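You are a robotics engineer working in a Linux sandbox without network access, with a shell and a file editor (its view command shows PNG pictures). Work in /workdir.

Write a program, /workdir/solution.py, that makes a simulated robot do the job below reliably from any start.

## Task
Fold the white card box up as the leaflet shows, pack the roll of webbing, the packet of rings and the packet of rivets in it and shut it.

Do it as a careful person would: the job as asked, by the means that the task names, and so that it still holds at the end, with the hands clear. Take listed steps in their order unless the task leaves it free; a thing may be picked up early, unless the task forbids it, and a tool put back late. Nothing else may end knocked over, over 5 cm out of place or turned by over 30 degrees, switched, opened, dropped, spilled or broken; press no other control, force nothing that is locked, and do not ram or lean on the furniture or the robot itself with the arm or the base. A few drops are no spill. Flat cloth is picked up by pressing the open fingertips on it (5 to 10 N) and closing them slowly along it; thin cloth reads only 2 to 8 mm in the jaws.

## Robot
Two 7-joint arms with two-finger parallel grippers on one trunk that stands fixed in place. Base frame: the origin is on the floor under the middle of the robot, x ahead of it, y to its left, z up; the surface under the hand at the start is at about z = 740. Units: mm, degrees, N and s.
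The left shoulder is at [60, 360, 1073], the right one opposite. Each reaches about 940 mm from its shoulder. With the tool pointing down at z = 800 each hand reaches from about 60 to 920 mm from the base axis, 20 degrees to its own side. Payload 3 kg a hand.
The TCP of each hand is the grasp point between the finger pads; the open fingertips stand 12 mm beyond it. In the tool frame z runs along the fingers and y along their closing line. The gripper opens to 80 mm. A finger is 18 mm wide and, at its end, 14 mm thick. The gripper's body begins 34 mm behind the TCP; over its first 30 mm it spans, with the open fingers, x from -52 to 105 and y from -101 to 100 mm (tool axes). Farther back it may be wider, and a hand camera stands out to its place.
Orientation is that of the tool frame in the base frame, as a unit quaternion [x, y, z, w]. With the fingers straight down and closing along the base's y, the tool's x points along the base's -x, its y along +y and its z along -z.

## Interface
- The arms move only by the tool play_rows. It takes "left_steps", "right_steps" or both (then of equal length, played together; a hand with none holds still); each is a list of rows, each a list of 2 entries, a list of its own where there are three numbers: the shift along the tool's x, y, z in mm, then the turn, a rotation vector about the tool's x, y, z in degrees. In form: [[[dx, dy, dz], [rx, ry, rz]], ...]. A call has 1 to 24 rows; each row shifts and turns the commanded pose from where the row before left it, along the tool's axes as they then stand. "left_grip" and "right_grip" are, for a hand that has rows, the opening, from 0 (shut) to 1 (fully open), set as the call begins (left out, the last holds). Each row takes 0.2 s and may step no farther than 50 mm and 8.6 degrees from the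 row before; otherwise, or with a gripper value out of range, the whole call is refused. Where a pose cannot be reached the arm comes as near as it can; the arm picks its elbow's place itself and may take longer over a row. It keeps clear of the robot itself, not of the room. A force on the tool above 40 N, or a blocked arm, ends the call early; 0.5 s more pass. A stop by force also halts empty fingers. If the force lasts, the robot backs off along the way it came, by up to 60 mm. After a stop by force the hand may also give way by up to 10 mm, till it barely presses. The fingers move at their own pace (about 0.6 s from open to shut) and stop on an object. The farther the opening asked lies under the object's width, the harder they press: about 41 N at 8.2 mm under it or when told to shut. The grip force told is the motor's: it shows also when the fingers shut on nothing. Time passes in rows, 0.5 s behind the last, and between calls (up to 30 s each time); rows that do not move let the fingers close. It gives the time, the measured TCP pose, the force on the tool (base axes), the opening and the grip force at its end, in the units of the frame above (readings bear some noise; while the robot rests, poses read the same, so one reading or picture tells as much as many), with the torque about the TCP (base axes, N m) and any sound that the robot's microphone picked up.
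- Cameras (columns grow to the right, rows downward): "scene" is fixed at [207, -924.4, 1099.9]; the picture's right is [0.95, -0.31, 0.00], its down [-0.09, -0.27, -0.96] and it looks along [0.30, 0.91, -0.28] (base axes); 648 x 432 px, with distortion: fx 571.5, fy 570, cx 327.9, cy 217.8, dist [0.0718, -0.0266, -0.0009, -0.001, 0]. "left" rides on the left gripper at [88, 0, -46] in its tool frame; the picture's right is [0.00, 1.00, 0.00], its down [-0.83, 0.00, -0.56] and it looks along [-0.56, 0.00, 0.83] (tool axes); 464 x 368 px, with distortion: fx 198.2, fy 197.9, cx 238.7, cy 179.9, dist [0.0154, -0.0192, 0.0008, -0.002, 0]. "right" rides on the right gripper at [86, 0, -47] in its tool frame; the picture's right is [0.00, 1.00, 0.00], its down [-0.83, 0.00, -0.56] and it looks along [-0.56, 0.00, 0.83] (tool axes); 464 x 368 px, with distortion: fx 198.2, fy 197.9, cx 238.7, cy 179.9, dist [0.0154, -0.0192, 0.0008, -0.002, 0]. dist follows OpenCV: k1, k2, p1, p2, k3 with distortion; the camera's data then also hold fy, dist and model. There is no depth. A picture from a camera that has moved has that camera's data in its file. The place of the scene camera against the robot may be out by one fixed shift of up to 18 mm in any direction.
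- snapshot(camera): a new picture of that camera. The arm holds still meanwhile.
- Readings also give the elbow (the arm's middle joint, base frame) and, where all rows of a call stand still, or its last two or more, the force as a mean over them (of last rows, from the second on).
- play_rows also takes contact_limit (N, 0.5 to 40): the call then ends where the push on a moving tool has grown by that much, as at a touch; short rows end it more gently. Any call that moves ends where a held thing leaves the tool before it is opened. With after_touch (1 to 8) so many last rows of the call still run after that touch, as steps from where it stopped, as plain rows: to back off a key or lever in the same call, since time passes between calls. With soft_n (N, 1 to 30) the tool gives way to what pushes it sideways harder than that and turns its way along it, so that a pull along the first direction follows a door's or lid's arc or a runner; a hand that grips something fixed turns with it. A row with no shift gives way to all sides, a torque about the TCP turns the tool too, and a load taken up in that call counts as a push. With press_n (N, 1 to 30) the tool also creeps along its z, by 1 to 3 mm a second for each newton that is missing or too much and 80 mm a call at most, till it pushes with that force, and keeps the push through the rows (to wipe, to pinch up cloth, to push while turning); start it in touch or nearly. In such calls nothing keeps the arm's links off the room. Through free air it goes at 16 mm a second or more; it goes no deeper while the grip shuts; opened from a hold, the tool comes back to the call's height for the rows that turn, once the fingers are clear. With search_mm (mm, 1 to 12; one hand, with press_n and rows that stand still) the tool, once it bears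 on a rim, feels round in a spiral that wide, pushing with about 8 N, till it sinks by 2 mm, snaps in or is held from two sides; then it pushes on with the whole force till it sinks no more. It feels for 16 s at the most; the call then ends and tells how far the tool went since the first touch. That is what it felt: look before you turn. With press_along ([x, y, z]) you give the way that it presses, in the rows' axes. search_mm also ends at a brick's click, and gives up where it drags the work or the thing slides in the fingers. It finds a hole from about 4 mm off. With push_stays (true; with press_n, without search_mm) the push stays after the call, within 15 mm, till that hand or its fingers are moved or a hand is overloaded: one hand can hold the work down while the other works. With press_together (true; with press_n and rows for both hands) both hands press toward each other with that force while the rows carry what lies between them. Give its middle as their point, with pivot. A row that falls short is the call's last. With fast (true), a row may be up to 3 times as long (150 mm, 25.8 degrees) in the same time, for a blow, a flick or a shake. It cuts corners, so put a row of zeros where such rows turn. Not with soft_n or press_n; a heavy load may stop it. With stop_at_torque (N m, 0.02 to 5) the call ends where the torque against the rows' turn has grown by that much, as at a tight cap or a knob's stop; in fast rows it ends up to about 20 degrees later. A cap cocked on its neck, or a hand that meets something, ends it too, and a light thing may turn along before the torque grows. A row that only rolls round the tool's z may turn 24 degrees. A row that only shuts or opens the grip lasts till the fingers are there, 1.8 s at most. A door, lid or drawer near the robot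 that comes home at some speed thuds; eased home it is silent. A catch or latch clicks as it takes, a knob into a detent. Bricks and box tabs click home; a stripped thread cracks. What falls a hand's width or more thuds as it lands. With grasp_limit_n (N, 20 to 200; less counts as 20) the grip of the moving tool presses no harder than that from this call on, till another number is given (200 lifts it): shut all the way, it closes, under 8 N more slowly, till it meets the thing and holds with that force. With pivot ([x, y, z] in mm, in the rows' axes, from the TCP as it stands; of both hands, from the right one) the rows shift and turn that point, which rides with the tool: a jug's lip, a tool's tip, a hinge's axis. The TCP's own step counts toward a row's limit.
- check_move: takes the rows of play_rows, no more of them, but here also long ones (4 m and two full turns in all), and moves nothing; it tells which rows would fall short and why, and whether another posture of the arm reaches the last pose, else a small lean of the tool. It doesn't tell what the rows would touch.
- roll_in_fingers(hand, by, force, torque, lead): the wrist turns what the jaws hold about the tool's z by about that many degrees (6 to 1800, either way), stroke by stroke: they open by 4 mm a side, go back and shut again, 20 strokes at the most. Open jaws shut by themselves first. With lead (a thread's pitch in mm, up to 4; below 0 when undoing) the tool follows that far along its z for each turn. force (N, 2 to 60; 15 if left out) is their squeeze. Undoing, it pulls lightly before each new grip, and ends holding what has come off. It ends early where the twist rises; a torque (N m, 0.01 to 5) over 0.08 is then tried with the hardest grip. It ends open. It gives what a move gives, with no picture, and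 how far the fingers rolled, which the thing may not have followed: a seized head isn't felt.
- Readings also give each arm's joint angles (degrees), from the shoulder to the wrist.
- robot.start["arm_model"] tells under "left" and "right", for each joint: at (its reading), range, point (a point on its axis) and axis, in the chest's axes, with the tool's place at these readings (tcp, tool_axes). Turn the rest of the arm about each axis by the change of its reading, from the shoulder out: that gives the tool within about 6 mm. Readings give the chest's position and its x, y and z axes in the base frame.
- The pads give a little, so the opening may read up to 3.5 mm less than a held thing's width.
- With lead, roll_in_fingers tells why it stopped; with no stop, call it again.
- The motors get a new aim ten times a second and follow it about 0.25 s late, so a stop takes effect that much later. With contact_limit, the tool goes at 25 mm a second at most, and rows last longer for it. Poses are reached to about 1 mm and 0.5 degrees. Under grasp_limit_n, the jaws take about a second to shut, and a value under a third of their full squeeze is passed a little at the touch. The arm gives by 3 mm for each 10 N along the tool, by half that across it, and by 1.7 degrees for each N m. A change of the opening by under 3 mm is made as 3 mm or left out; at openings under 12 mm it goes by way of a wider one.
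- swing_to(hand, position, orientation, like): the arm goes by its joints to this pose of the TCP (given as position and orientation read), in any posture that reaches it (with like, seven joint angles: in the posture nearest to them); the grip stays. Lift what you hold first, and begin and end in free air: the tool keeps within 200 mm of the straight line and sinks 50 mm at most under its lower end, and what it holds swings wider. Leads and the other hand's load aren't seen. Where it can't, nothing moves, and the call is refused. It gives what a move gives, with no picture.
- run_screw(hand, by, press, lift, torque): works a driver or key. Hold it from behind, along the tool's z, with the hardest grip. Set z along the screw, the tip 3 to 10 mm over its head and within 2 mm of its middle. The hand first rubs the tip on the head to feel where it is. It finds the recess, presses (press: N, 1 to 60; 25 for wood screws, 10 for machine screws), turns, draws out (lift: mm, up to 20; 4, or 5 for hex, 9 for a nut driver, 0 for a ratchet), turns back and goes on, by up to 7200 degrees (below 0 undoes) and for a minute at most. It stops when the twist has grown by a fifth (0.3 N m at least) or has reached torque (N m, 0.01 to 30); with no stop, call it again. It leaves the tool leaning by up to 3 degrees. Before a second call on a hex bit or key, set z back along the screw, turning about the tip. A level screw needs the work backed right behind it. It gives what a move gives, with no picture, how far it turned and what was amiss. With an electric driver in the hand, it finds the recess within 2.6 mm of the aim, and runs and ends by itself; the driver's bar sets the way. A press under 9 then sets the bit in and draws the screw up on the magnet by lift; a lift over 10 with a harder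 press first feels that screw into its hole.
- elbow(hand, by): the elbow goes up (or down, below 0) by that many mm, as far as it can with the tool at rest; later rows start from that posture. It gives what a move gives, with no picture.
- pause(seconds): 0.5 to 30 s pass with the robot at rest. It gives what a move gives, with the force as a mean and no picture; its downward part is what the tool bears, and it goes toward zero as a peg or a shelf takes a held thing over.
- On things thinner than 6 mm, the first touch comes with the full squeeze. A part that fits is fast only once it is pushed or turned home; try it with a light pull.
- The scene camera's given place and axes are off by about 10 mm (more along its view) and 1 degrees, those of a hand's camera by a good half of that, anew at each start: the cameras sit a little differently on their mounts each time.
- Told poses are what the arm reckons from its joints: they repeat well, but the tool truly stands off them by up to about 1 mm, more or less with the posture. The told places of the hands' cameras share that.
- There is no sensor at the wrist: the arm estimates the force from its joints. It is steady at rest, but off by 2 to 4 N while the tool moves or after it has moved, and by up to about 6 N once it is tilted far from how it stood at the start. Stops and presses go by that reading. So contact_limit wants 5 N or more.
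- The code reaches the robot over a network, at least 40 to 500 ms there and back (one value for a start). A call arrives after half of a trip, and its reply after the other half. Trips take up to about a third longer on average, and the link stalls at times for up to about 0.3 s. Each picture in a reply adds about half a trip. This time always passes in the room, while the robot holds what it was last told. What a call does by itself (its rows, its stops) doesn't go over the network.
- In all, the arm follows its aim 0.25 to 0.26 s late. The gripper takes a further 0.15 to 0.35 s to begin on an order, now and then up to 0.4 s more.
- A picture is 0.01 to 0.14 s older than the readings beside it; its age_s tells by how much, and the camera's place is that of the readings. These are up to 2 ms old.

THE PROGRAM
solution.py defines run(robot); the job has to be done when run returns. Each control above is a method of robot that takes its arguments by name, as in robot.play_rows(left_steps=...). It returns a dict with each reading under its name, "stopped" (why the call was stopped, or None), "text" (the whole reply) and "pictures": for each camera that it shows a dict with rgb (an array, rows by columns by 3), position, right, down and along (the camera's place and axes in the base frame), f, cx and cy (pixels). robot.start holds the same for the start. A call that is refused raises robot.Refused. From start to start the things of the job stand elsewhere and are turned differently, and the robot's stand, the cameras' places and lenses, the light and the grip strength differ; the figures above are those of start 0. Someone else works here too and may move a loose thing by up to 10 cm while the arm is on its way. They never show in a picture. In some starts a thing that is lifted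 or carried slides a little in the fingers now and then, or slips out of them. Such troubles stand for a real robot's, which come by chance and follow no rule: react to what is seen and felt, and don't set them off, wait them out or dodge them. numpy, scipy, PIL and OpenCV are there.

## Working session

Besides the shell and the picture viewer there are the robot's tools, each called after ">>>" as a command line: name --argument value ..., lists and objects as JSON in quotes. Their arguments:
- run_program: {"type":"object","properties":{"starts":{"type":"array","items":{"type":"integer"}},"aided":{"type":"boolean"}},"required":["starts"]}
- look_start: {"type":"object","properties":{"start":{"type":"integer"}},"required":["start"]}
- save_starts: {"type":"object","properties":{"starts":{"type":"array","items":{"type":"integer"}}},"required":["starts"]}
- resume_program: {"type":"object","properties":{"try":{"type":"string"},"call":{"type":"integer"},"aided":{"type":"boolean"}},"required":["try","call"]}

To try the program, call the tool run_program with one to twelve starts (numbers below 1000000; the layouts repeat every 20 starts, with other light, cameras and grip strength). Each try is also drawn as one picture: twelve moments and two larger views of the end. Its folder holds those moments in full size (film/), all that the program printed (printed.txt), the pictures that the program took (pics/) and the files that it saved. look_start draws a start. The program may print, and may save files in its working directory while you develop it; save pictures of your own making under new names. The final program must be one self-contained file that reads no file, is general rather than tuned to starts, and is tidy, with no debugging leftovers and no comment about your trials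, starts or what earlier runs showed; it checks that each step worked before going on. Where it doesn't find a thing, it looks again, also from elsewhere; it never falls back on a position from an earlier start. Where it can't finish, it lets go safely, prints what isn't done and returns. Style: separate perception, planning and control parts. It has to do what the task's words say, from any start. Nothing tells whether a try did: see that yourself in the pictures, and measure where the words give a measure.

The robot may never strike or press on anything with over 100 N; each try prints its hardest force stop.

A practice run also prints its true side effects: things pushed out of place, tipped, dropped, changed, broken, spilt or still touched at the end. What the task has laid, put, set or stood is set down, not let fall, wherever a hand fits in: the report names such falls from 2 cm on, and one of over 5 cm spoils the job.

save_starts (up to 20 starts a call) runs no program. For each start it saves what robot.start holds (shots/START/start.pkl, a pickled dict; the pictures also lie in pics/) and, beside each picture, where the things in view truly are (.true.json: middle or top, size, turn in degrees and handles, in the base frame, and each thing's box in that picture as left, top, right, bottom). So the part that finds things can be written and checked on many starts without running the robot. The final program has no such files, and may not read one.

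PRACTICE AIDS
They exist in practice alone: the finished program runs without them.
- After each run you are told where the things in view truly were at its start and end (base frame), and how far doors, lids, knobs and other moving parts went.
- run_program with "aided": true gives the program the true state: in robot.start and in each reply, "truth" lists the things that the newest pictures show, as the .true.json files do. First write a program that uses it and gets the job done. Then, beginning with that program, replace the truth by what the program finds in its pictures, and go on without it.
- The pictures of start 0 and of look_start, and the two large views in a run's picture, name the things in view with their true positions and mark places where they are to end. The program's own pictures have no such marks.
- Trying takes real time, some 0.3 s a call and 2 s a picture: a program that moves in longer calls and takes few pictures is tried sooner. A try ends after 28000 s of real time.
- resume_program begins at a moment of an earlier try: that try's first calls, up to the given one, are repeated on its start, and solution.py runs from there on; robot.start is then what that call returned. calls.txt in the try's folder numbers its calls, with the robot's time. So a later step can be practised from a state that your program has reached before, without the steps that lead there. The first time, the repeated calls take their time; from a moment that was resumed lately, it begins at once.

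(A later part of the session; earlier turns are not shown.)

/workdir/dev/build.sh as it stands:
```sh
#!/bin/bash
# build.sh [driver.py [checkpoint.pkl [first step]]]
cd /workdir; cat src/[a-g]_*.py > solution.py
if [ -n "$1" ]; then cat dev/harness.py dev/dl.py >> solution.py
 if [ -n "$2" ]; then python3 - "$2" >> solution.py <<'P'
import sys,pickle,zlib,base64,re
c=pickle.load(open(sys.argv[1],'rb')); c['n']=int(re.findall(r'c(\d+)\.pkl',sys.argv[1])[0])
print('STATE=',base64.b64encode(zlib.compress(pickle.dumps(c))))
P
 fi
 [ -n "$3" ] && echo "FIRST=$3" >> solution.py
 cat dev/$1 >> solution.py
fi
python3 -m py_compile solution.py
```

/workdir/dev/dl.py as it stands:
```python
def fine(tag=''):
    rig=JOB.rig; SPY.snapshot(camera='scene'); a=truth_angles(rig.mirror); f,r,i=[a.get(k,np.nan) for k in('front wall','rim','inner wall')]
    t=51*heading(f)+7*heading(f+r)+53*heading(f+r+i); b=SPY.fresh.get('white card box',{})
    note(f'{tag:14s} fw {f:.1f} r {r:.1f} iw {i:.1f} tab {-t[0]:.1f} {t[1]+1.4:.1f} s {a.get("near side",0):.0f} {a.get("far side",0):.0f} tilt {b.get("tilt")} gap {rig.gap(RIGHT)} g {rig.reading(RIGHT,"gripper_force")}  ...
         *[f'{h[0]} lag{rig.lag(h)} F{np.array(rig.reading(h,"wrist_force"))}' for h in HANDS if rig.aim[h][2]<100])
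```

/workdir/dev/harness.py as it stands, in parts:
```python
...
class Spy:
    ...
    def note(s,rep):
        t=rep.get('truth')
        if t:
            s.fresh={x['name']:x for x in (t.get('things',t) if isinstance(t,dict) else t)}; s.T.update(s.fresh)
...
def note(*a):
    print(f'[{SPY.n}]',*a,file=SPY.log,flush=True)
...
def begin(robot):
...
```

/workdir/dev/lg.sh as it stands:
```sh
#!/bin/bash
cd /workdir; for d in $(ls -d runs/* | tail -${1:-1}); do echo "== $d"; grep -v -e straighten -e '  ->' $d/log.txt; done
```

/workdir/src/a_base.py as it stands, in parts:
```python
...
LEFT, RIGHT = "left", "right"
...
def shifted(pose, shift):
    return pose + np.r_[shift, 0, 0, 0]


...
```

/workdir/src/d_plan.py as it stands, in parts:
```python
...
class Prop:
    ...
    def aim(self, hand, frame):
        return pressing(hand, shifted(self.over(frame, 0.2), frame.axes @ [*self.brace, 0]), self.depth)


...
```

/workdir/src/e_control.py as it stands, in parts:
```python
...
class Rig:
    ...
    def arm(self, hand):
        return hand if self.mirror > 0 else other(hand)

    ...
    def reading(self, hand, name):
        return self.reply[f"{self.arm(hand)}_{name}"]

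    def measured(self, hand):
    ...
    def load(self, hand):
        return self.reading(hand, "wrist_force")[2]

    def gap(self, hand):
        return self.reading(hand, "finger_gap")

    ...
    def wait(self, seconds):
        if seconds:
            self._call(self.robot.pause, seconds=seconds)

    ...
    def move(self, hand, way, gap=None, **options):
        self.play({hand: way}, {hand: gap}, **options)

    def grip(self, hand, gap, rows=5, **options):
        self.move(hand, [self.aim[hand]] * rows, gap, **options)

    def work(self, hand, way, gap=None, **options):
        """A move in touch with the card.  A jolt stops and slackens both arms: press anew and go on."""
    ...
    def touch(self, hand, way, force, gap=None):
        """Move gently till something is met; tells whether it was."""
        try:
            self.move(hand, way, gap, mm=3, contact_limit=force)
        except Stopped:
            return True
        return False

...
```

View /workdir/view/a.png

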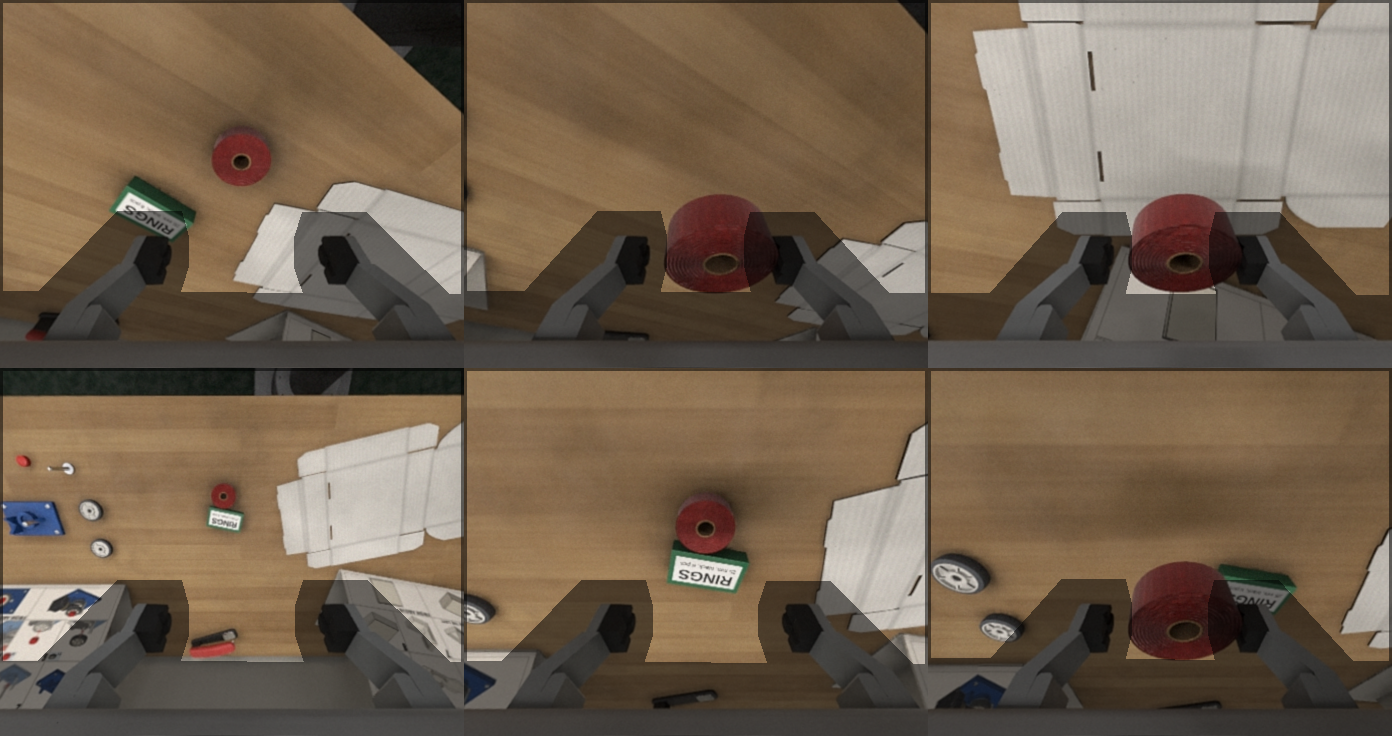

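```bash
cd /workdir && cat > dev/d3.py <<'E'
def obj(tag,hand=RIGHT,name='roll of webbing'):
    rig=JOB.rig; r=SPY.snapshot(camera=rig.arm(hand)); t=SPY.fresh.get(name,{}); m=rig.measured(hand)
    note(tag,'tcp',m[:3],'gap',rig.gap(hand),'g',rig.reading(hand,'gripper_force'),'F',rig.reading(hand,'wrist_force'),t.get('centre'),t.get('yaw'),t.get('tilt'),'|',rig.reply['text'][-120:].replace('\n',' '))
def run(robot):
    j=begin(robot); rig=j.rig; rig.aim[RIGHT]=rig.measured(RIGHT); p=rig.aim[RIGHT]
    obj('start')
    for g in (56,60,64):
        rig.grip(RIGHT,g); obj(f'open {g}')
    rig.move(RIGHT,[shifted(p,[0,0,12])]); obj('up')
    for g in (70,80):
        rig.grip(RIGHT,g); obj(f'open {g}')
    for k in range(4):
        rig.wait(5); obj('wait')
E
bash dev/build.sh d3.py runs/074_start5/c020.pkl
```

```text
(no output)
```

>>> resume_program --try "074_start5" --call 30 --aided true

```text
start 5: the program ran to its end; ended at 88 s after 21 calls; force stops 0; side effects: none; picture: runs/075_start5/film.png
truly, at the start (base frame, mm): white card box middle [440.0, -10.0, 741.0], turned 12.0 degrees; roll of webbing middle [361.0, -285.0, 750.0], turned 133.0 degrees; white card box inside top [440.0, -9.0, 743.0], turned 12.0 degrees; packet of rings middle [471.0, -335.0, 750.0], turned -102.0 degrees; packet of rivets middle [576.0, 431.0, 750.0], turned 141.0 degrees; white card box right back ear middle [531.0, 124.0, 741.0], turned to 0.0 degrees (shut 90.0, open 0.0); leaflet middle [742.0, 150.0, 873.0], turned -101.0 degrees; white card box inner wall middle [476.0, -176.0, 741.0], turned to -0.0 degrees (shut 90.0, open 0.0); white card box right lid wing middle [497.0, 230.0, 741.0], turned to 0.0 degrees (shut 90.0, open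 0.0); white card box back wall middle [416.0, 99.0, 741.0], turned to -0.0 degrees (shut 90.0, open 0.0); white card box right side middle [555.0, 15.0, 741.0], turned to 0.0 degrees (shut 90.0, open 0.0); white card box wall top middle [470.0, -148.0, 741.0], turned to -0.0 degrees (shut 90.0, open 0.0); white card box lid middle [393.0, 204.0, 741.0], turned to 0.0 degrees (shut 90.0, open 0.0); white card box right front ear middle [579.0, -95.0, 741.0], turned to -0.0 degrees (shut 90.0, open 0.0); white card box front wall middle [464.0, -120.0, 741.0], turned to -0.0 degrees (shut 90.0, open 0.0); stapler arm middle [850.0, -381.0, 781.0], turned to -0.0 degrees (shut 0.0, open 9.0)
truly, at the end (base frame, mm): white card box middle [440.0, -10.0, 741.0], turned 12.0 degrees; roll of webbing middle [379.0, -413.0, 750.0], turned 133.0 degrees; white card box inside top [440.0, -9.0, 743.0], turned 12.0 degrees; packet of rings middle [471.0, -335.0, 750.0], turned -102.0 degrees; packet of rivets middle [576.0, 431.0, 750.0], turned 141.0 degrees; white card box lid flap middle [371.0, 304.0, 741.0], turned to 0.0 degrees (shut 90.0, open 0.0); white card box right lid wing middle [497.0, 230.0, 741.0], turned to 0.0 degrees (shut 90.0, open 0.0); white card box lid middle [393.0, 204.0, 741.0], turned to 0.0 degrees (shut 90.0, open 0.0); white card box inner wall middle [476.0, -176.0, 741.0], turned to -0.0 degrees (shut 90.0, open 0.0); white card box left front ear middle [350.0, -145.0, 741.0], turned to -0.0 degrees (shut 90.0, open 0.0); white card box wall top middle [470.0, -148.0, 741.0], turned to -0.0 degrees (shut 90.0, open 0.0); white card box left lid wing middle [288.0, 184.0, 741.0], turned to 0.0 degrees (shut 90.0, open 0.0); white card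 box front wall middle [464.0, -120.0, 741.0], turned to -0.0 degrees (shut 90.0, open 0.0); white card box back wall middle [416.0, 99.0, 741.0], turned to -0.0 degrees (shut 90.0, open 0.0); white card box right back ear middle [531.0, 124.0, 741.0], turned to 0.0 degrees (shut 90.0, open 0.0); white card box left back ear middle [302.0, 74.0, 741.0], turned to 0.0 degrees (shut 90.0, open 0.0)
truly, parts that move: white card box right back ear turns from 90 (shut) to 0 (open) degrees: 0 at the start, 0 to 0 on the way, 0 at the end; white card box inner wall turns from 90 (shut) to 0 (open) degrees: -0 at the start, -0 to -0 on the way, -0 at the end; white card box right lid wing turns from 90 (shut) to 0 (open) degrees: 0 at the start, 0 to 0 on the way, 0 at the end; white card box back wall turns from 90 (shut) to 0 (open) degrees: -0 at the start, -0 to -0 on the way, -0 at the end; white card box right side turns from 90 (shut) to 0 (open) degrees: 0 at the start, 0 to 0 on the way, 0 at the end; white card box wall top turns from 90 (shut) to 0 (open) degrees: -0 at the start, -0 to -0 on the way, -0 at the end; white card box lid turns from 90 (shut) to 0 (open) degrees: 0 at the start, 0 to 0 on the way, 0 at the end; white card box right front ear turns from 90 (shut) to 0 (open) degrees: -0 at the start, -0 to -0 on the way, -0 at the end
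```

```bash
cd /workdir && bash dev/lg.sh 1 | cut -c1-300
```

```text
== runs/075_start5
[21] start tcp [ 386.2 -424.4   20.2] gap 53.1 g 29.2 F [0.6, -0.3, -0.5] [385.0, -425.0, 750.0] 133.0 0 | on the tool changed by as much as was asked; the commanded pose now lies on the row's line, as far along as the tool got
[23] open 56 tcp [ 386.1 -424.4   20.3] gap 56.2 g 0.1 F [0.4, -0.5, 0.4] [385.0, -424.0, 751.0] 133.0 2 | of: [210.0, -220.0] chest position: [-0.1, -0.0, 1073.1] chest axes: [[1.0, 0.0, 0.0], [0.0, 1.0, 0.0], [0.0, 0.0, 1.0]]
[25] open 60 tcp [ 386.1 -424.4   20.3] gap 60.2 g 0.0 F [0.6, -0.6, -0.2] [384.0, -422.0, 751.0] 133.0 2 | of: [210.0, -220.0] chest position: [-0.1, -0.0, 1073.1] chest axes: [[1.0, 0.0, 0.0], [0.0, 1.0, 0.0], [0.0, 0.0, 1.0]]
[27] open 64 tcp [ 386.1 -424.4   20.3] gap 64.2 g 0.1 F [0.6, -0.6, -0.1] [383.0, -421.0, 751.0] 133.0 2 | of: [210.0, -220.0] chest position: [-0.1, -0.0, 1073.1] chest axes: [[1.0, 0.0, 0.0], [0.0, 1.0, 0.0], [0.0, 0.0, 1.0]]
[29] up tcp [ 386.8 -424.4   31.5] gap 64.2 g 0.0 F [-0.9, 0.1, -3.1] [383.0, -420.0, 762.0] 133.0 2 | 220.0] chest position: [0.0, -0.1, 1073.1] chest axes: [[1.0, 0.0, -0.0001], [0.0, 1.0, 0.0001], [0.0001, -0.0001, 1.0]]
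[31] open 70 tcp [ 386.8 -424.4   31.9] gap 70.1 g 0.1 F [-0.9, 0.4, -2.7] [382.0, -418.0, 762.0] 133.0 1 | of: [210.0, -220.0] chest position: [-0.1, -0.0, 1073.1] chest axes: [[1.0, 0.0, 0.0], [0.0, 1.0, 0.0], [0.0, 0.0, 1.0]]
[33] open 80 tcp [ 386.8 -424.4   31.9] gap 80.0 g 0.0 F [-1.0, 0.5, -2.5] [379.0, -413.0, 750.0] 133.0 0 | of: [210.0, -220.0] chest position: [-0.1, -0.0, 1073.1] chest axes: [[1.0, 0.0, 0.0], [0.0, 1.0, 0.0], [0.0, 0.0, 1.0]]
[35] wait tcp [ 386.8 -424.4   31.9] gap 80.0 g 0.0 F [-1.0, 0.5, -2.4] [379.0, -413.0, 750.0] 133.0 0 | .9, -416.9, 1360.0] chest position: [-0.1, -0.0, 1073.1] chest axes: [[1.0, 0.0, 0.0], [0.0, 1.0, 0.0], [0.0, 0.0, 1.0]]
[37] wait tcp [ 386.8 -424.4   31.9] gap 80.0 g 0.1 F [-0.9, 0.4, -2.4] [379.0, -413.0, 750.0] 133.0 0 | .9, -416.9, 1360.0] chest position: [-0.1, -0.0, 1073.1] chest axes: [[1.0, 0.0, 0.0], [0.0, 1.0, 0.0], [0.0, 0.0, 1.0]]
[39] wait tcp [ 386.8 -424.4   31.9] gap 80.0 g 0.1 F [-1.0, 0.4, -2.5] [379.0, -413.0, 750.0] 133.0 0 | .9, -416.9, 1360.0] chest position: [-0.1, -0.0, 1073.1] chest axes: [[1.0, 0.0, 0.0], [0.0, 1.0, 0.0], [0.0, 0.0, 1.0]]
[41] wait tcp [ 386.8 -424.4   31.9] gap 80.0 g 0.0 F [-0.9, 0.4, -2.5] [379.0, -413.0, 750.0] 133.0 0 | .9, -416.9, 1360.0] chest position: [-0.1, -0.0, 1073.1] chest axes: [[1.0, 0.0, 0.0], [0.0, 1.0, 0.0], [0.0, 0.0, 1.0]]
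```

```bash
cd /workdir && cat > dev/d3.py <<'E'
def obj(tag,hand=RIGHT,name='roll of webbing'):
    rig=JOB.rig; r=SPY.snapshot(camera=rig.arm(hand)); t=SPY.fresh.get(name,{}); m=rig.measured(hand)
    note(tag,'tcp',m[:4],'gap',rig.gap(hand),t.get('centre'),t.get('yaw'),t.get('tilt')); return t
def run(robot):
    j=begin(robot); rig=j.rig; rig.aim[RIGHT]=rig.measured(RIGHT); p=rig.aim[RIGHT]; H=RIGHT
    def up(z): return shifted(p,[0,0,z])
    def cycle(tag,close,method):
        nonlocal p
        rig.move(H,[up(10)],80); rig.wait(15); t=obj('   free')
        p=np.r_[t['centre'][0]+1,t['centre'][1]+.5,20.3,t['yaw']+77,0,0]
        rig.move(H,[up(10),p],76); close(); g=rig.gap(H),rig.reading(H,'gripper_force'); rig.move(H,[up(15),up(15),up(-.5)],mm=8); method(); rig.move(H,[up(10)]*2); obj(f'{tag} {g}')
    hard=lambda: rig.grip(H,0,rows=6,grasp_limit_n=200)
    def opened(*way,g=64,**k):
        def f():
            rig.grip(H,g)
            if way: rig.move(H,[p+np.array(w) for w in way],**k)
        return f
    rig.grip(H,64); rig.move(H,[up(5)]); 
    for k in range(3): rig.wait(6); obj('hang')
    cycle('plain',hard,opened())
    cycle('wide',hard,opened(g=80))
    cycle('press',hard,opened([0,0,-5,0,0,0],[0,0,-5,0,0,0],mm=3))
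    cycle('twist',hard,opened([0,0,-3,15,0,0],[0,0,-3,-15,0,0],[0,0,0,0,0,0]))
    cycle('light',lambda: rig.grip(H,0,rows=8,grasp_limit_n=20),opened())
    cycle('cmd51',lambda: rig.grip(H,51.5,rows=8,grasp_limit_n=200),opened())
    cycle('plain',hard,opened())
E
bash dev/build.sh d3.py runs/074_start5/c020.pkl
```

```text
(no output)
```

>>> resume_program --try "074_start5" --call 30 --aided true

```text
start 5: the program crashed; ended at 100 s after 14 calls; force stops 1, the hardest at 40 N; side effects: set webbing is still touched; picture: runs/076_start5/film.png
truly, at the start (base frame, mm): white card box middle [440.0, -10.0, 741.0], turned 12.0 degrees; roll of webbing middle [361.0, -285.0, 750.0], turned 133.0 degrees; white card box inside top [440.0, -9.0, 743.0], turned 12.0 degrees; packet of rings middle [471.0, -335.0, 750.0], turned -102.0 degrees; packet of rivets middle [576.0, 431.0, 750.0], turned 141.0 degrees; white card box right back ear middle [531.0, 124.0, 741.0], turned to 0.0 degrees (shut 90.0, open 0.0); leaflet middle [742.0, 150.0, 873.0], turned -101.0 degrees; white card box inner wall middle [476.0, -176.0, 741.0], turned to -0.0 degrees (shut 90.0, open 0.0); white card box right lid wing middle [497.0, 230.0, 741.0], turned to 0.0 degrees (shut 90.0, open 0.0); white card box back wall middle [416.0, 99.0, 741.0], turned to -0.0 degrees (shut 90.0, open 0.0); white card box right side middle [555.0, 15.0, 741.0], turned to 0.0 degrees (shut 90.0, open 0.0); white card box wall top middle [470.0, -148.0, 741.0], turned to -0.0 degrees (shut 90.0, open 0.0); white card box lid middle [393.0, 204.0, 741.0], turned to 0.0 degrees (shut 90.0, open 0.0); white card box right front ear middle [579.0, -95.0, 741.0],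 turned to -0.0 degrees (shut 90.0, open 0.0); white card box front wall middle [464.0, -120.0, 741.0], turned to -0.0 degrees (shut 90.0, open 0.0); stapler arm middle [850.0, -381.0, 781.0], turned to -0.0 degrees (shut 0.0, open 9.0)
truly, at the end (base frame, mm): white card box middle [440.0, -10.0, 741.0], turned 12.0 degrees; roll of webbing middle [382.0, -419.0, 750.0], turned 133.0 degrees; white card box inside top [440.0, -9.0, 743.0], turned 12.0 degrees; packet of rings middle [471.0, -335.0, 750.0], turned -102.0 degrees; packet of rivets middle [576.0, 431.0, 750.0], turned 141.0 degrees; white card box lid flap middle [371.0, 304.0, 741.0], turned to 0.0 degrees (shut 90.0, open 0.0); white card box right lid wing middle [497.0, 230.0, 741.0], turned to 0.0 degrees (shut 90.0, open 0.0); white card box inner wall middle [476.0, -176.0, 741.0], turned to -0.0 degrees (shut 90.0, open 0.0); white card box lid middle [393.0, 204.0, 741.0], turned to 0.0 degrees (shut 90.0, open 0.0); white card box left front ear middle [350.0, -145.0, 741.0], turned to -0.0 degrees (shut 90.0, open 0.0); white card box wall top middle [470.0, -148.0, 741.0], turned to -0.0 degrees (shut 90.0, open 0.0); white card box left lid wing middle [288.0, 184.0, 741.0], turned to 0.0 degrees (shut 90.0, open 0.0); white card box front wall middle [464.0, -120.0, 741.0], turned to -0.0 degrees (shut 90.0, open 0.0); white card box back wall middle [416.0, 99.0, 741.0], turned to -0.0 degrees (shut 90.0, open 0.0); white card box right back ear middle [531.0, 124.0, 741.0], turned to 0.0 degrees (shut 90.0, open 0.0); white card box left back ear middle [302.0, 74.0, 741.0], turned to 0.0 degrees (shut 90.0, open 0.0)
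truly, parts that move: white card box right back ear turns from 90 (shut) to 0 (open) degrees: 0 at the start, 0 to 0 on the way, 0 at the end; white card box inner wall turns from 90 (shut) to 0 (open) degrees: -0 at the start, -0 to -0 on the way, -0 at the end; white card box right lid wing turns from 90 (shut) to 0 (open) degrees: 0 at the start, 0 to 0 on the way, 0 at the end; white card box back wall turns from 90 (shut) to 0 (open) degrees: -0 at the start, -0 to -0 on the way, -0 at the end; white card box right side turns from 90 (shut) to 0 (open) degrees: 0 at the start, 0 to 0 on the way, 0 at the end; white card box wall top turns from 90 (shut) to 0 (open) degrees: -0 at the start, -0 to -0 on the way, -0 at the end; white card box lid turns from 90 (shut) to 0 (open) degrees: 0 at the start, 0 to 0 on the way, 0 at the end; white card box right front ear turns from 90 (shut) to 0 (open) degrees: -0 at the start, -0 to -0 on the way, -0 at the end
[34] STOP ['cycle'] stopped in row 5 (right hand): the force on the tool passed its limit at 40 N (the readings are from after the stop); the commanded pose is 
Traceback (most recent call last):
  File "solution.py", line 1947, in run
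    cycle('plain',hard,opened())
    ~~~~~^^^^^^^^^^^^^^^^^^^^^^^
  File "solution.py", line 1938, in cycle
    rig.move(H,[up(10),p],76); close(); g=rig.gap(H),rig.reading(H,'gripper_force'); rig.move(H,[up(15),up(15),up(-.5)],mm=8); method(); rig.move(H,[up(10)]*2); obj(f'{tag} {g}')
                                                                                     ~~~~~~~~^^^^^^^^^^^^^^^^^^^^^^^^^^^^^^^^
  File "solution.py", line 1239, in move
    self.play({hand: way}, {hand: gap}, **options)
    ~~~~~~~~~^^^^^^^^^^^^^^^^^^^^^^^^^^^^^^^^^^^^^
  File "solution.py", line 1236, in play
    raise Stopped(reason, {hand: way[done:] for hand, way in ways.items()})
<run_path>.Stopped: stopped in row 5 (right hand): the force on the tool passed its limit at 40 N (the readings are from after the stop); the commanded pose is now the measured one
```

```bash
cd /workdir && bash dev/lg.sh 1 | cut -c1-300
```

```text
== runs/076_start5
[24] hang tcp [ 386.2 -424.2   25.   209.9] gap 64.2 [383.0, -420.0, 755.0] 133.0 1
[26] hang tcp [ 386.2 -424.2   25.   209.9] gap 64.2 [383.0, -420.0, 755.0] 133.0 1
[28] hang tcp [ 386.2 -424.2   25.   209.9] gap 64.2 [383.0, -420.0, 755.0] 133.0 1
[31]    free tcp [ 386.3 -424.3   29.8  209.9] gap 80.0 [382.0, -419.0, 750.0] 133.0 0
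```

```bash
cd /workdir && python3 - <<'E'
s=open('dev/d3.py').read()
s=s.replace("rig.move(H,[up(15),up(15),up(-.5)],mm=8);","rig.move(H,[up(15),up(15),up(3)],mm=8); rig.touch(H,[up(-1.5)],7);")
s=s.replace("rig.wait(15); t=obj('   free')","t=obj('   free')").replace("    for k in range(3): rig.wait(6); obj('hang')\n","")
s=s.replace("if way: rig.move(","if way: rig.work(")
s=s.replace("    cycle('plain',hard,opened())\n    cycle('wide'","    cycle('plain',hard,opened())\n    cycle('wide',hard,opened(g=80))\n    cycle('wide'")
open('dev/d3.py','w').write(s)
E
bash dev/build.sh d3.py runs/074_start5/c020.pkl
```

```text
(no output)
```

>>> resume_program --try "074_start5" --call 30 --aided true

```text
start 5: the program ran to its end; ended at 150 s after 76 calls; force stops 1, the hardest at 40 N; side effects: none; picture: runs/077_start5/film.png
truly, at the start (base frame, mm): white card box middle [440.0, -10.0, 741.0], turned 12.0 degrees; roll of webbing middle [361.0, -285.0, 750.0], turned 133.0 degrees; white card box inside top [440.0, -9.0, 743.0], turned 12.0 degrees; packet of rings middle [471.0, -335.0, 750.0], turned -102.0 degrees; packet of rivets middle [576.0, 431.0, 750.0], turned 141.0 degrees; white card box right back ear middle [531.0, 124.0, 741.0], turned to 0.0 degrees (shut 90.0, open 0.0); leaflet middle [742.0, 150.0, 873.0], turned -101.0 degrees; white card box inner wall middle [476.0, -176.0, 741.0], turned to -0.0 degrees (shut 90.0, open 0.0); white card box right lid wing middle [497.0, 230.0, 741.0], turned to 0.0 degrees (shut 90.0, open 0.0); white card box back wall middle [416.0, 99.0, 741.0], turned to -0.0 degrees (shut 90.0, open 0.0); white card box right side middle [555.0, 15.0, 741.0], turned to 0.0 degrees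 (shut 90.0, open 0.0); white card box wall top middle [470.0, -148.0, 741.0], turned to -0.0 degrees (shut 90.0, open 0.0); white card box lid middle [393.0, 204.0, 741.0], turned to 0.0 degrees (shut 90.0, open 0.0); white card box right front ear middle [579.0, -95.0, 741.0], turned to -0.0 degrees (shut 90.0, open 0.0); white card box front wall middle [464.0, -120.0, 741.0], turned to -0.0 degrees (shut 90.0, open 0.0); stapler arm middle [850.0, -381.0, 781.0], turned to -0.0 degrees (shut 0.0, open 9.0)
truly, at the end (base frame, mm): white card box middle [440.0, -10.0, 741.0], turned 12.0 degrees; roll of webbing middle [381.0, -422.0, 750.0], turned 133.0 degrees; white card box inside top [440.0, -9.0, 743.0], turned 12.0 degrees; packet of rings middle [471.0, -335.0, 750.0], turned -102.0 degrees; packet of rivets middle [576.0, 431.0, 750.0], turned 141.0 degrees; white card box lid flap middle [371.0, 304.0, 741.0], turned to 0.0 degrees (shut 90.0, open 0.0); white card box right lid wing middle [497.0, 230.0, 741.0], turned to 0.0 degrees (shut 90.0, open 0.0); white card box lid middle [393.0, 204.0, 741.0], turned to 0.0 degrees (shut 90.0, open 0.0); white card box inner wall middle [476.0, -176.0, 741.0], turned to -0.0 degrees (shut 90.0, open 0.0); white card box left front ear middle [350.0, -145.0, 741.0], turned to -0.0 degrees (shut 90.0, open 0.0); white card box wall top middle [470.0, -148.0, 741.0], turned to -0.0 degrees (shut 90.0, open 0.0); white card box left lid wing middle [288.0, 184.0, 741.0], turned to 0.0 degrees (shut 90.0, open 0.0); white card box front wall middle [464.0, -120.0, 741.0], turned to -0.0 degrees (shut 90.0, open 0.0); white card box back wall middle [416.0, 99.0, 741.0], turned to -0.0 degrees (shut 90.0, open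 0.0); white card box right back ear middle [531.0, 124.0, 741.0], turned to 0.0 degrees (shut 90.0, open 0.0); white card box left back ear middle [302.0, 74.0, 741.0], turned to 0.0 degrees (shut 90.0, open 0.0)
truly, parts that move: white card box right back ear turns from 90 (shut) to 0 (open) degrees: 0 at the start, 0 to 0 on the way, 0 at the end; white card box inner wall turns from 90 (shut) to 0 (open) degrees: -0 at the start, -0 to -0 on the way, -0 at the end; white card box right lid wing turns from 90 (shut) to 0 (open) degrees: 0 at the start, 0 to 0 on the way, 0 at the end; white card box back wall turns from 90 (shut) to 0 (open) degrees: -0 at the start, -0 to -0 on the way, -0 at the end; white card box right side turns from 90 (shut) to 0 (open) degrees: 0 at the start, 0 to 0 on the way, 0 at the end; white card box wall top turns from 90 (shut) to 0 (open) degrees: -0 at the start, -0 to -0 on the way, -0 at the end; white card box lid turns from 90 (shut) to 0 (open) degrees: 0 at the start, 0 to 0 on the way, 0 at the end; white card box right front ear turns from 90 (shut) to 0 (open) degrees: -0 at the start, -0 to -0 on the way, -0 at the end
```

```bash
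cd /workdir && bash dev/lg.sh 1 | cut -c1-300
```

```text
== runs/077_start5
[24]    free tcp [ 386.5 -424.6   29.8  209.9] gap 80.0 [382.0, -419.0, 750.0] 133.0 0
[31] plain (53.1, 29.8) tcp [ 382.8 -418.6   30.3  210. ] gap 64.2 [382.0, -419.0, 750.0] 133.0 0
[33]    free tcp [ 382.8 -418.6   30.3  209.9] gap 80.0 [382.0, -419.0, 750.0] 133.0 0
[40] wide (53.3, 28.9) tcp [ 382.8 -417.9   30.3  210. ] gap 80.0 [382.0, -419.0, 750.0] 133.0 0
[42]    free tcp [ 382.8 -417.9   30.3  209.9] gap 80.0 [382.0, -419.0, 750.0] 133.0 0
[49] wide (53.1, 28.9) tcp [ 383.1 -418.2   30.4  209.9] gap 80.0 [380.0, -417.0, 750.0] 133.0 0
[51]    free tcp [ 383.2 -418.2   30.4  209.9] gap 80.0 [380.0, -417.0, 750.0] 133.0 0
[59] press (53.1, 28.5) tcp [ 381.7 -416.6   31.1  209.9] gap 64.2 [382.0, -421.0, 750.0] 133.0 0
[61]    free tcp [ 381.7 -416.6   31.1  209.9] gap 80.0 [382.0, -421.0, 750.0] 133.0 0
[69] twist (53.1, 29.4) tcp [ 383.4 -420.7   30.8  210.3] gap 64.2 [382.0, -421.0, 750.0] 133.0 0
[71]    free tcp [ 383.5 -420.7   30.8  210.3] gap 80.0 [382.0, -421.0, 750.0] 133.0 0
[78] light (53.4, 17.4) tcp [ 383.2 -420.3   29.8  209.8] gap 64.3 [381.0, -422.0, 750.0] 133.0 0
[80]    free tcp [ 383.2 -420.2   29.8  209.8] gap 80.0 [381.0, -422.0, 750.0] 133.0 0
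[87] cmd51 (53.8, 8.6) tcp [ 382.2 -421.1   29.7  209.8] gap 63.7 [381.0, -422.0, 750.0] 133.0 0
[89]    free tcp [ 382.2 -421.1   29.6  210.3] gap 79.7 [381.0, -422.0, 750.0] 133.0 0
[96] plain (53.3, 29.0) tcp [ 382.1 -421.4   30.4  210. ] gap 64.3 [381.0, -422.0, 750.0] 133.0 0
```

```bash
cd /workdir && ls runs | tr '\n' ' '; cat dev/s1.py dev/t6.py; python3 - <<'E'
import pickle,json,numpy as np
s=pickle.load(open('shots/5/start.pkl','rb')); print(json.dumps(s['arm_model']['right'])); print(s['right_joint angles'],s['right_position'])
for i in range(20):
    T={}
    for c in('scene','left','right'):
        d=json.load(open(f'shots/{i}/pics/000_{c}.true.json')); d=d['things'] if isinstance(d,dict) else d
        for x in d: T[x['name']]=x
    L=T.get('leaflet'); b=T['white card box']
    print(i,b['centre'][:2],b['yaw'],L and (L['centre'],L['yaw'],L.get('size'),L.get('tilt')))
E
```

```text
002_start0 003_start0 004_start0 005_start0 006_start0 007_start0 008_start0 009_start0 010_start0 011_start0 012_start0 013_start0 014_start0 015_start0 016_start0 017_start0 018_start0 019_start0 020_start0 021_start0 022_start0 023_start0 024_start0 025_start0 026_start0 027_start0 028_start0 029_start0 030_start0 031_start0 032_start0 033_start0 034_start0 035_start0 036_start0 037_start0 038_start0 039_start0 040_start0 041_start0 042_start0 043_start0 044_start0 045_start0 046_start0 047_start0 048_start0 049_start0 050_start0 051_start19 051_start4 051_start5 052_start19 052_start4 052_start5 053_start4 054_start4 055_start4 056_start4 057_start4 058_start4 059_start4 060_start4 061_start4 062_start4 063_start4 064_start4 065_start4 066_start4 067_start4 068_start4 069_start4 070_start4 071_start4 072_start4 073_start4 074_start13 074_start19 074_start5 074_start6 075_start5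 076_start5 077_start5 def run(robot):
    g=Rig(robot)
    for h in 'LF':
        k=g.side[h]; q=g.cmd[h].copy(); q[3:]=[180,0,0]
        robot.swing_to(hand=k,position=(q[:3]+[0,0,740]).tolist(),orientation=[0,1,0,0],like=g.last[k+'_joint angles']); g.cmd[h]=q
    B=Box(0,0,0); T=dict(g.truth)
    g.go(L=[up(g.cmd['L'],380),B.pose([430,270,380],180,(12,0))],F=[up(g.cmd['F'],380),B.pose([430,-330,380],180,(12,0))],Lg=0,Fg=0,tag='')
    g.snap('L','l0'); g.snap('F','r0')
    g.go(L=[B.pose([620,270,380],180,(12,0))],F=[B.pose([620,-330,380],180,(12,0))],Lg=80,Fg=80,tag='')
    g.snap('L','l1'); g.snap('F','r1')
    t=g.truth['white card box']; c=np.array(t['centre'][:2]); c=c+70*np.array([-sin(t['yaw']),cos(t['yaw'])])
    for h,o,s in(('L','F',1),('F','L',-1)):
        g.go(**{o:[B.pose([450,-s*480,330],180)]})
        for k,psi in enumerate((180,90,0) if h=='L' else (180,270,360)):
            u=np.array([cos(psi),sin(psi)])
            g.move(h,[B.pose(np.r_[c-u*(75 if k!=1 else 20),270],psi,-u*18)],0 if k else 80); g.snap(h,f'c{h}{k}')
        g.move(h,[B.pose([450,s*480,330],180)])
from pt import *
import glob
R='/workdir/runs/058_start4/'
mounts={'left':np.zeros(7),'right':np.zeros(7)}
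vs=[vload(R+f'v{n:03d}.pkl') for n in(4,5,7,8,11,13,17,19)]
old={v.d['arm']:v.d['mount'] for v in [vload(R+'v094.pkl'),vload(R+'v096.pkl'),vload(R+'v118.pkl')]}
for v in vs:
    v.mount=mounts[v.d['arm']]
    if v.d['mirror']>0: v.mirror()
t=time.time(); b,a=S.fit_box(vs,S.Box(S.Frame(478,-107,24)),mounts=list(mounts.values()),reaches=(12,7,3,2)); print(b.frame,a,mounts,old,time.time()-t)
for n in (59,71,94,116,133,172):
    v=vload(R+f'v{n:03d}.pkl'); v.mount=mounts[v.d['arm']]
    U=[[{s+' side':a} for a in range(70,95,3)] for s in('far','near') if v.true.get(s+' side',0)>30]
    U+=[[{f'{s} {e} ear':a} for a in range(-32,125,4)] for s in('far','near') for e in('front','back') if v.true.get(s+' side',0)>30]
    t=time.time(); f=S.track_box(v,v.box.bent({'near side':85,'far side':85 if n>80 else 0}),U); c=v.d['truth']['white card box']['centre']
    print(n,np.array([f.frame.x-c[0],f.frame.y+c[1]]),{k:(round(x),v.true.get(k)) for k,x in f.angles.items()},round(time.time()-t,1),round(S.fit_box([v],f,reaches=(3,))[1],2))
{"at": [5.15, 1.94, 0.97, 128.84, -0.07, 49.17, 6.15], "range": [[-164.0, 164.0], [-99.0, 99.0], [-164.0, 164.0], [6.0, 174.0], [-164.0, 164.0], [-33.0, 179.0], [-209.0, 119.0]], "point": [[60.0, -360.0, 0.0], [60.0, -360.0, 0.0], [70.6, -359.0, 315.8], [152.6, -350.2, 313.0], [495.3, -313.4, 124.7], [495.3, -313.4, 124.7], [582.9, -304.0, 17.8]], "axis": [[0.0, 0.0, 1.0], [-0.0897, 0.996, 0.0], [0.0337, 0.003, 0.9994], [-0.1066, 0.9943, 0.0006], [0.7529, 0.0811, -0.6532], [-0.1074, 0.9942, -0.0003], [0.0009, -0.0002, -1.0]], "slides": [false, false, false, false, false, false, false], "tcp": [583.0, -304.0, -82.2], "tool_axes": [[-1.0, -0.0003, -0.0009], [-0.0003, 1.0, -0.0002], [0.0009, -0.0002, -1.0]]}
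[5.1, 1.9, 1.0, 128.8, -0.1, 49.2, 6.1] [582.9, -303.9, 990.8]
0 [493.0, -49.0] 0.0 None
1 [481.0, -182.0] 4.0 ([746.0, 41.0, 873.0], -93.0, [420.0, 193.0, 265.0], 0)
2 [535.0, -139.0] 12.0 None
3 [465.0, -39.0] 13.0 None
4 [475.0, 110.0] 157.0 None
5 [440.0, -10.0] 12.0 ([742.0, 150.0, 873.0], -101.0, [420.0, 193.0, 265.0], 0)
6 [396.0, -14.0] -25.0 ([738.0, 109.0, 873.0], -86.0, [420.0, 193.0, 265.0], 0)
7 [582.0, -99.0] 151.0 None
8 [527.0, 5.0] -19.0 None
9 [450.0, -105.0] 10.0 ([755.0, -32.0, 873.0], -102.0, [420.0, 193.0, 265.0], 0)
10 [459.0, -1.0] -14.0 None
11 [478.0, -83.0] 19.0 ([767.0, 61.0, 873.0], -92.0, [420.0, 193.0, 265.0], 0)
12 [486.0, -74.0] 26.0 None
13 [481.0, -237.0] 11.0 ([800.0, -132.0, 873.0], -91.0, [420.0, 193.0, 265.0], 0)
14 [443.0, -92.0] -13.0 None
15 [533.0, -4.0] 160.0 None
16 [429.0, -54.0] -14.0 ([751.0, 107.0, 873.0], -77.0, [420.0, 193.0, 265.0], 0)
17 [567.0, 88.0] 20.0 ([866.0, 133.0, 873.0], -88.0, [420.0, 193.0, 265.0], 0)
18 [443.0, -159.0] 2.0 ([782.0, 10.0, 873.0], -89.0, [420.0, 193.0, 265.0], 0)
19 [678.0, -32.0] 24.0 None
```

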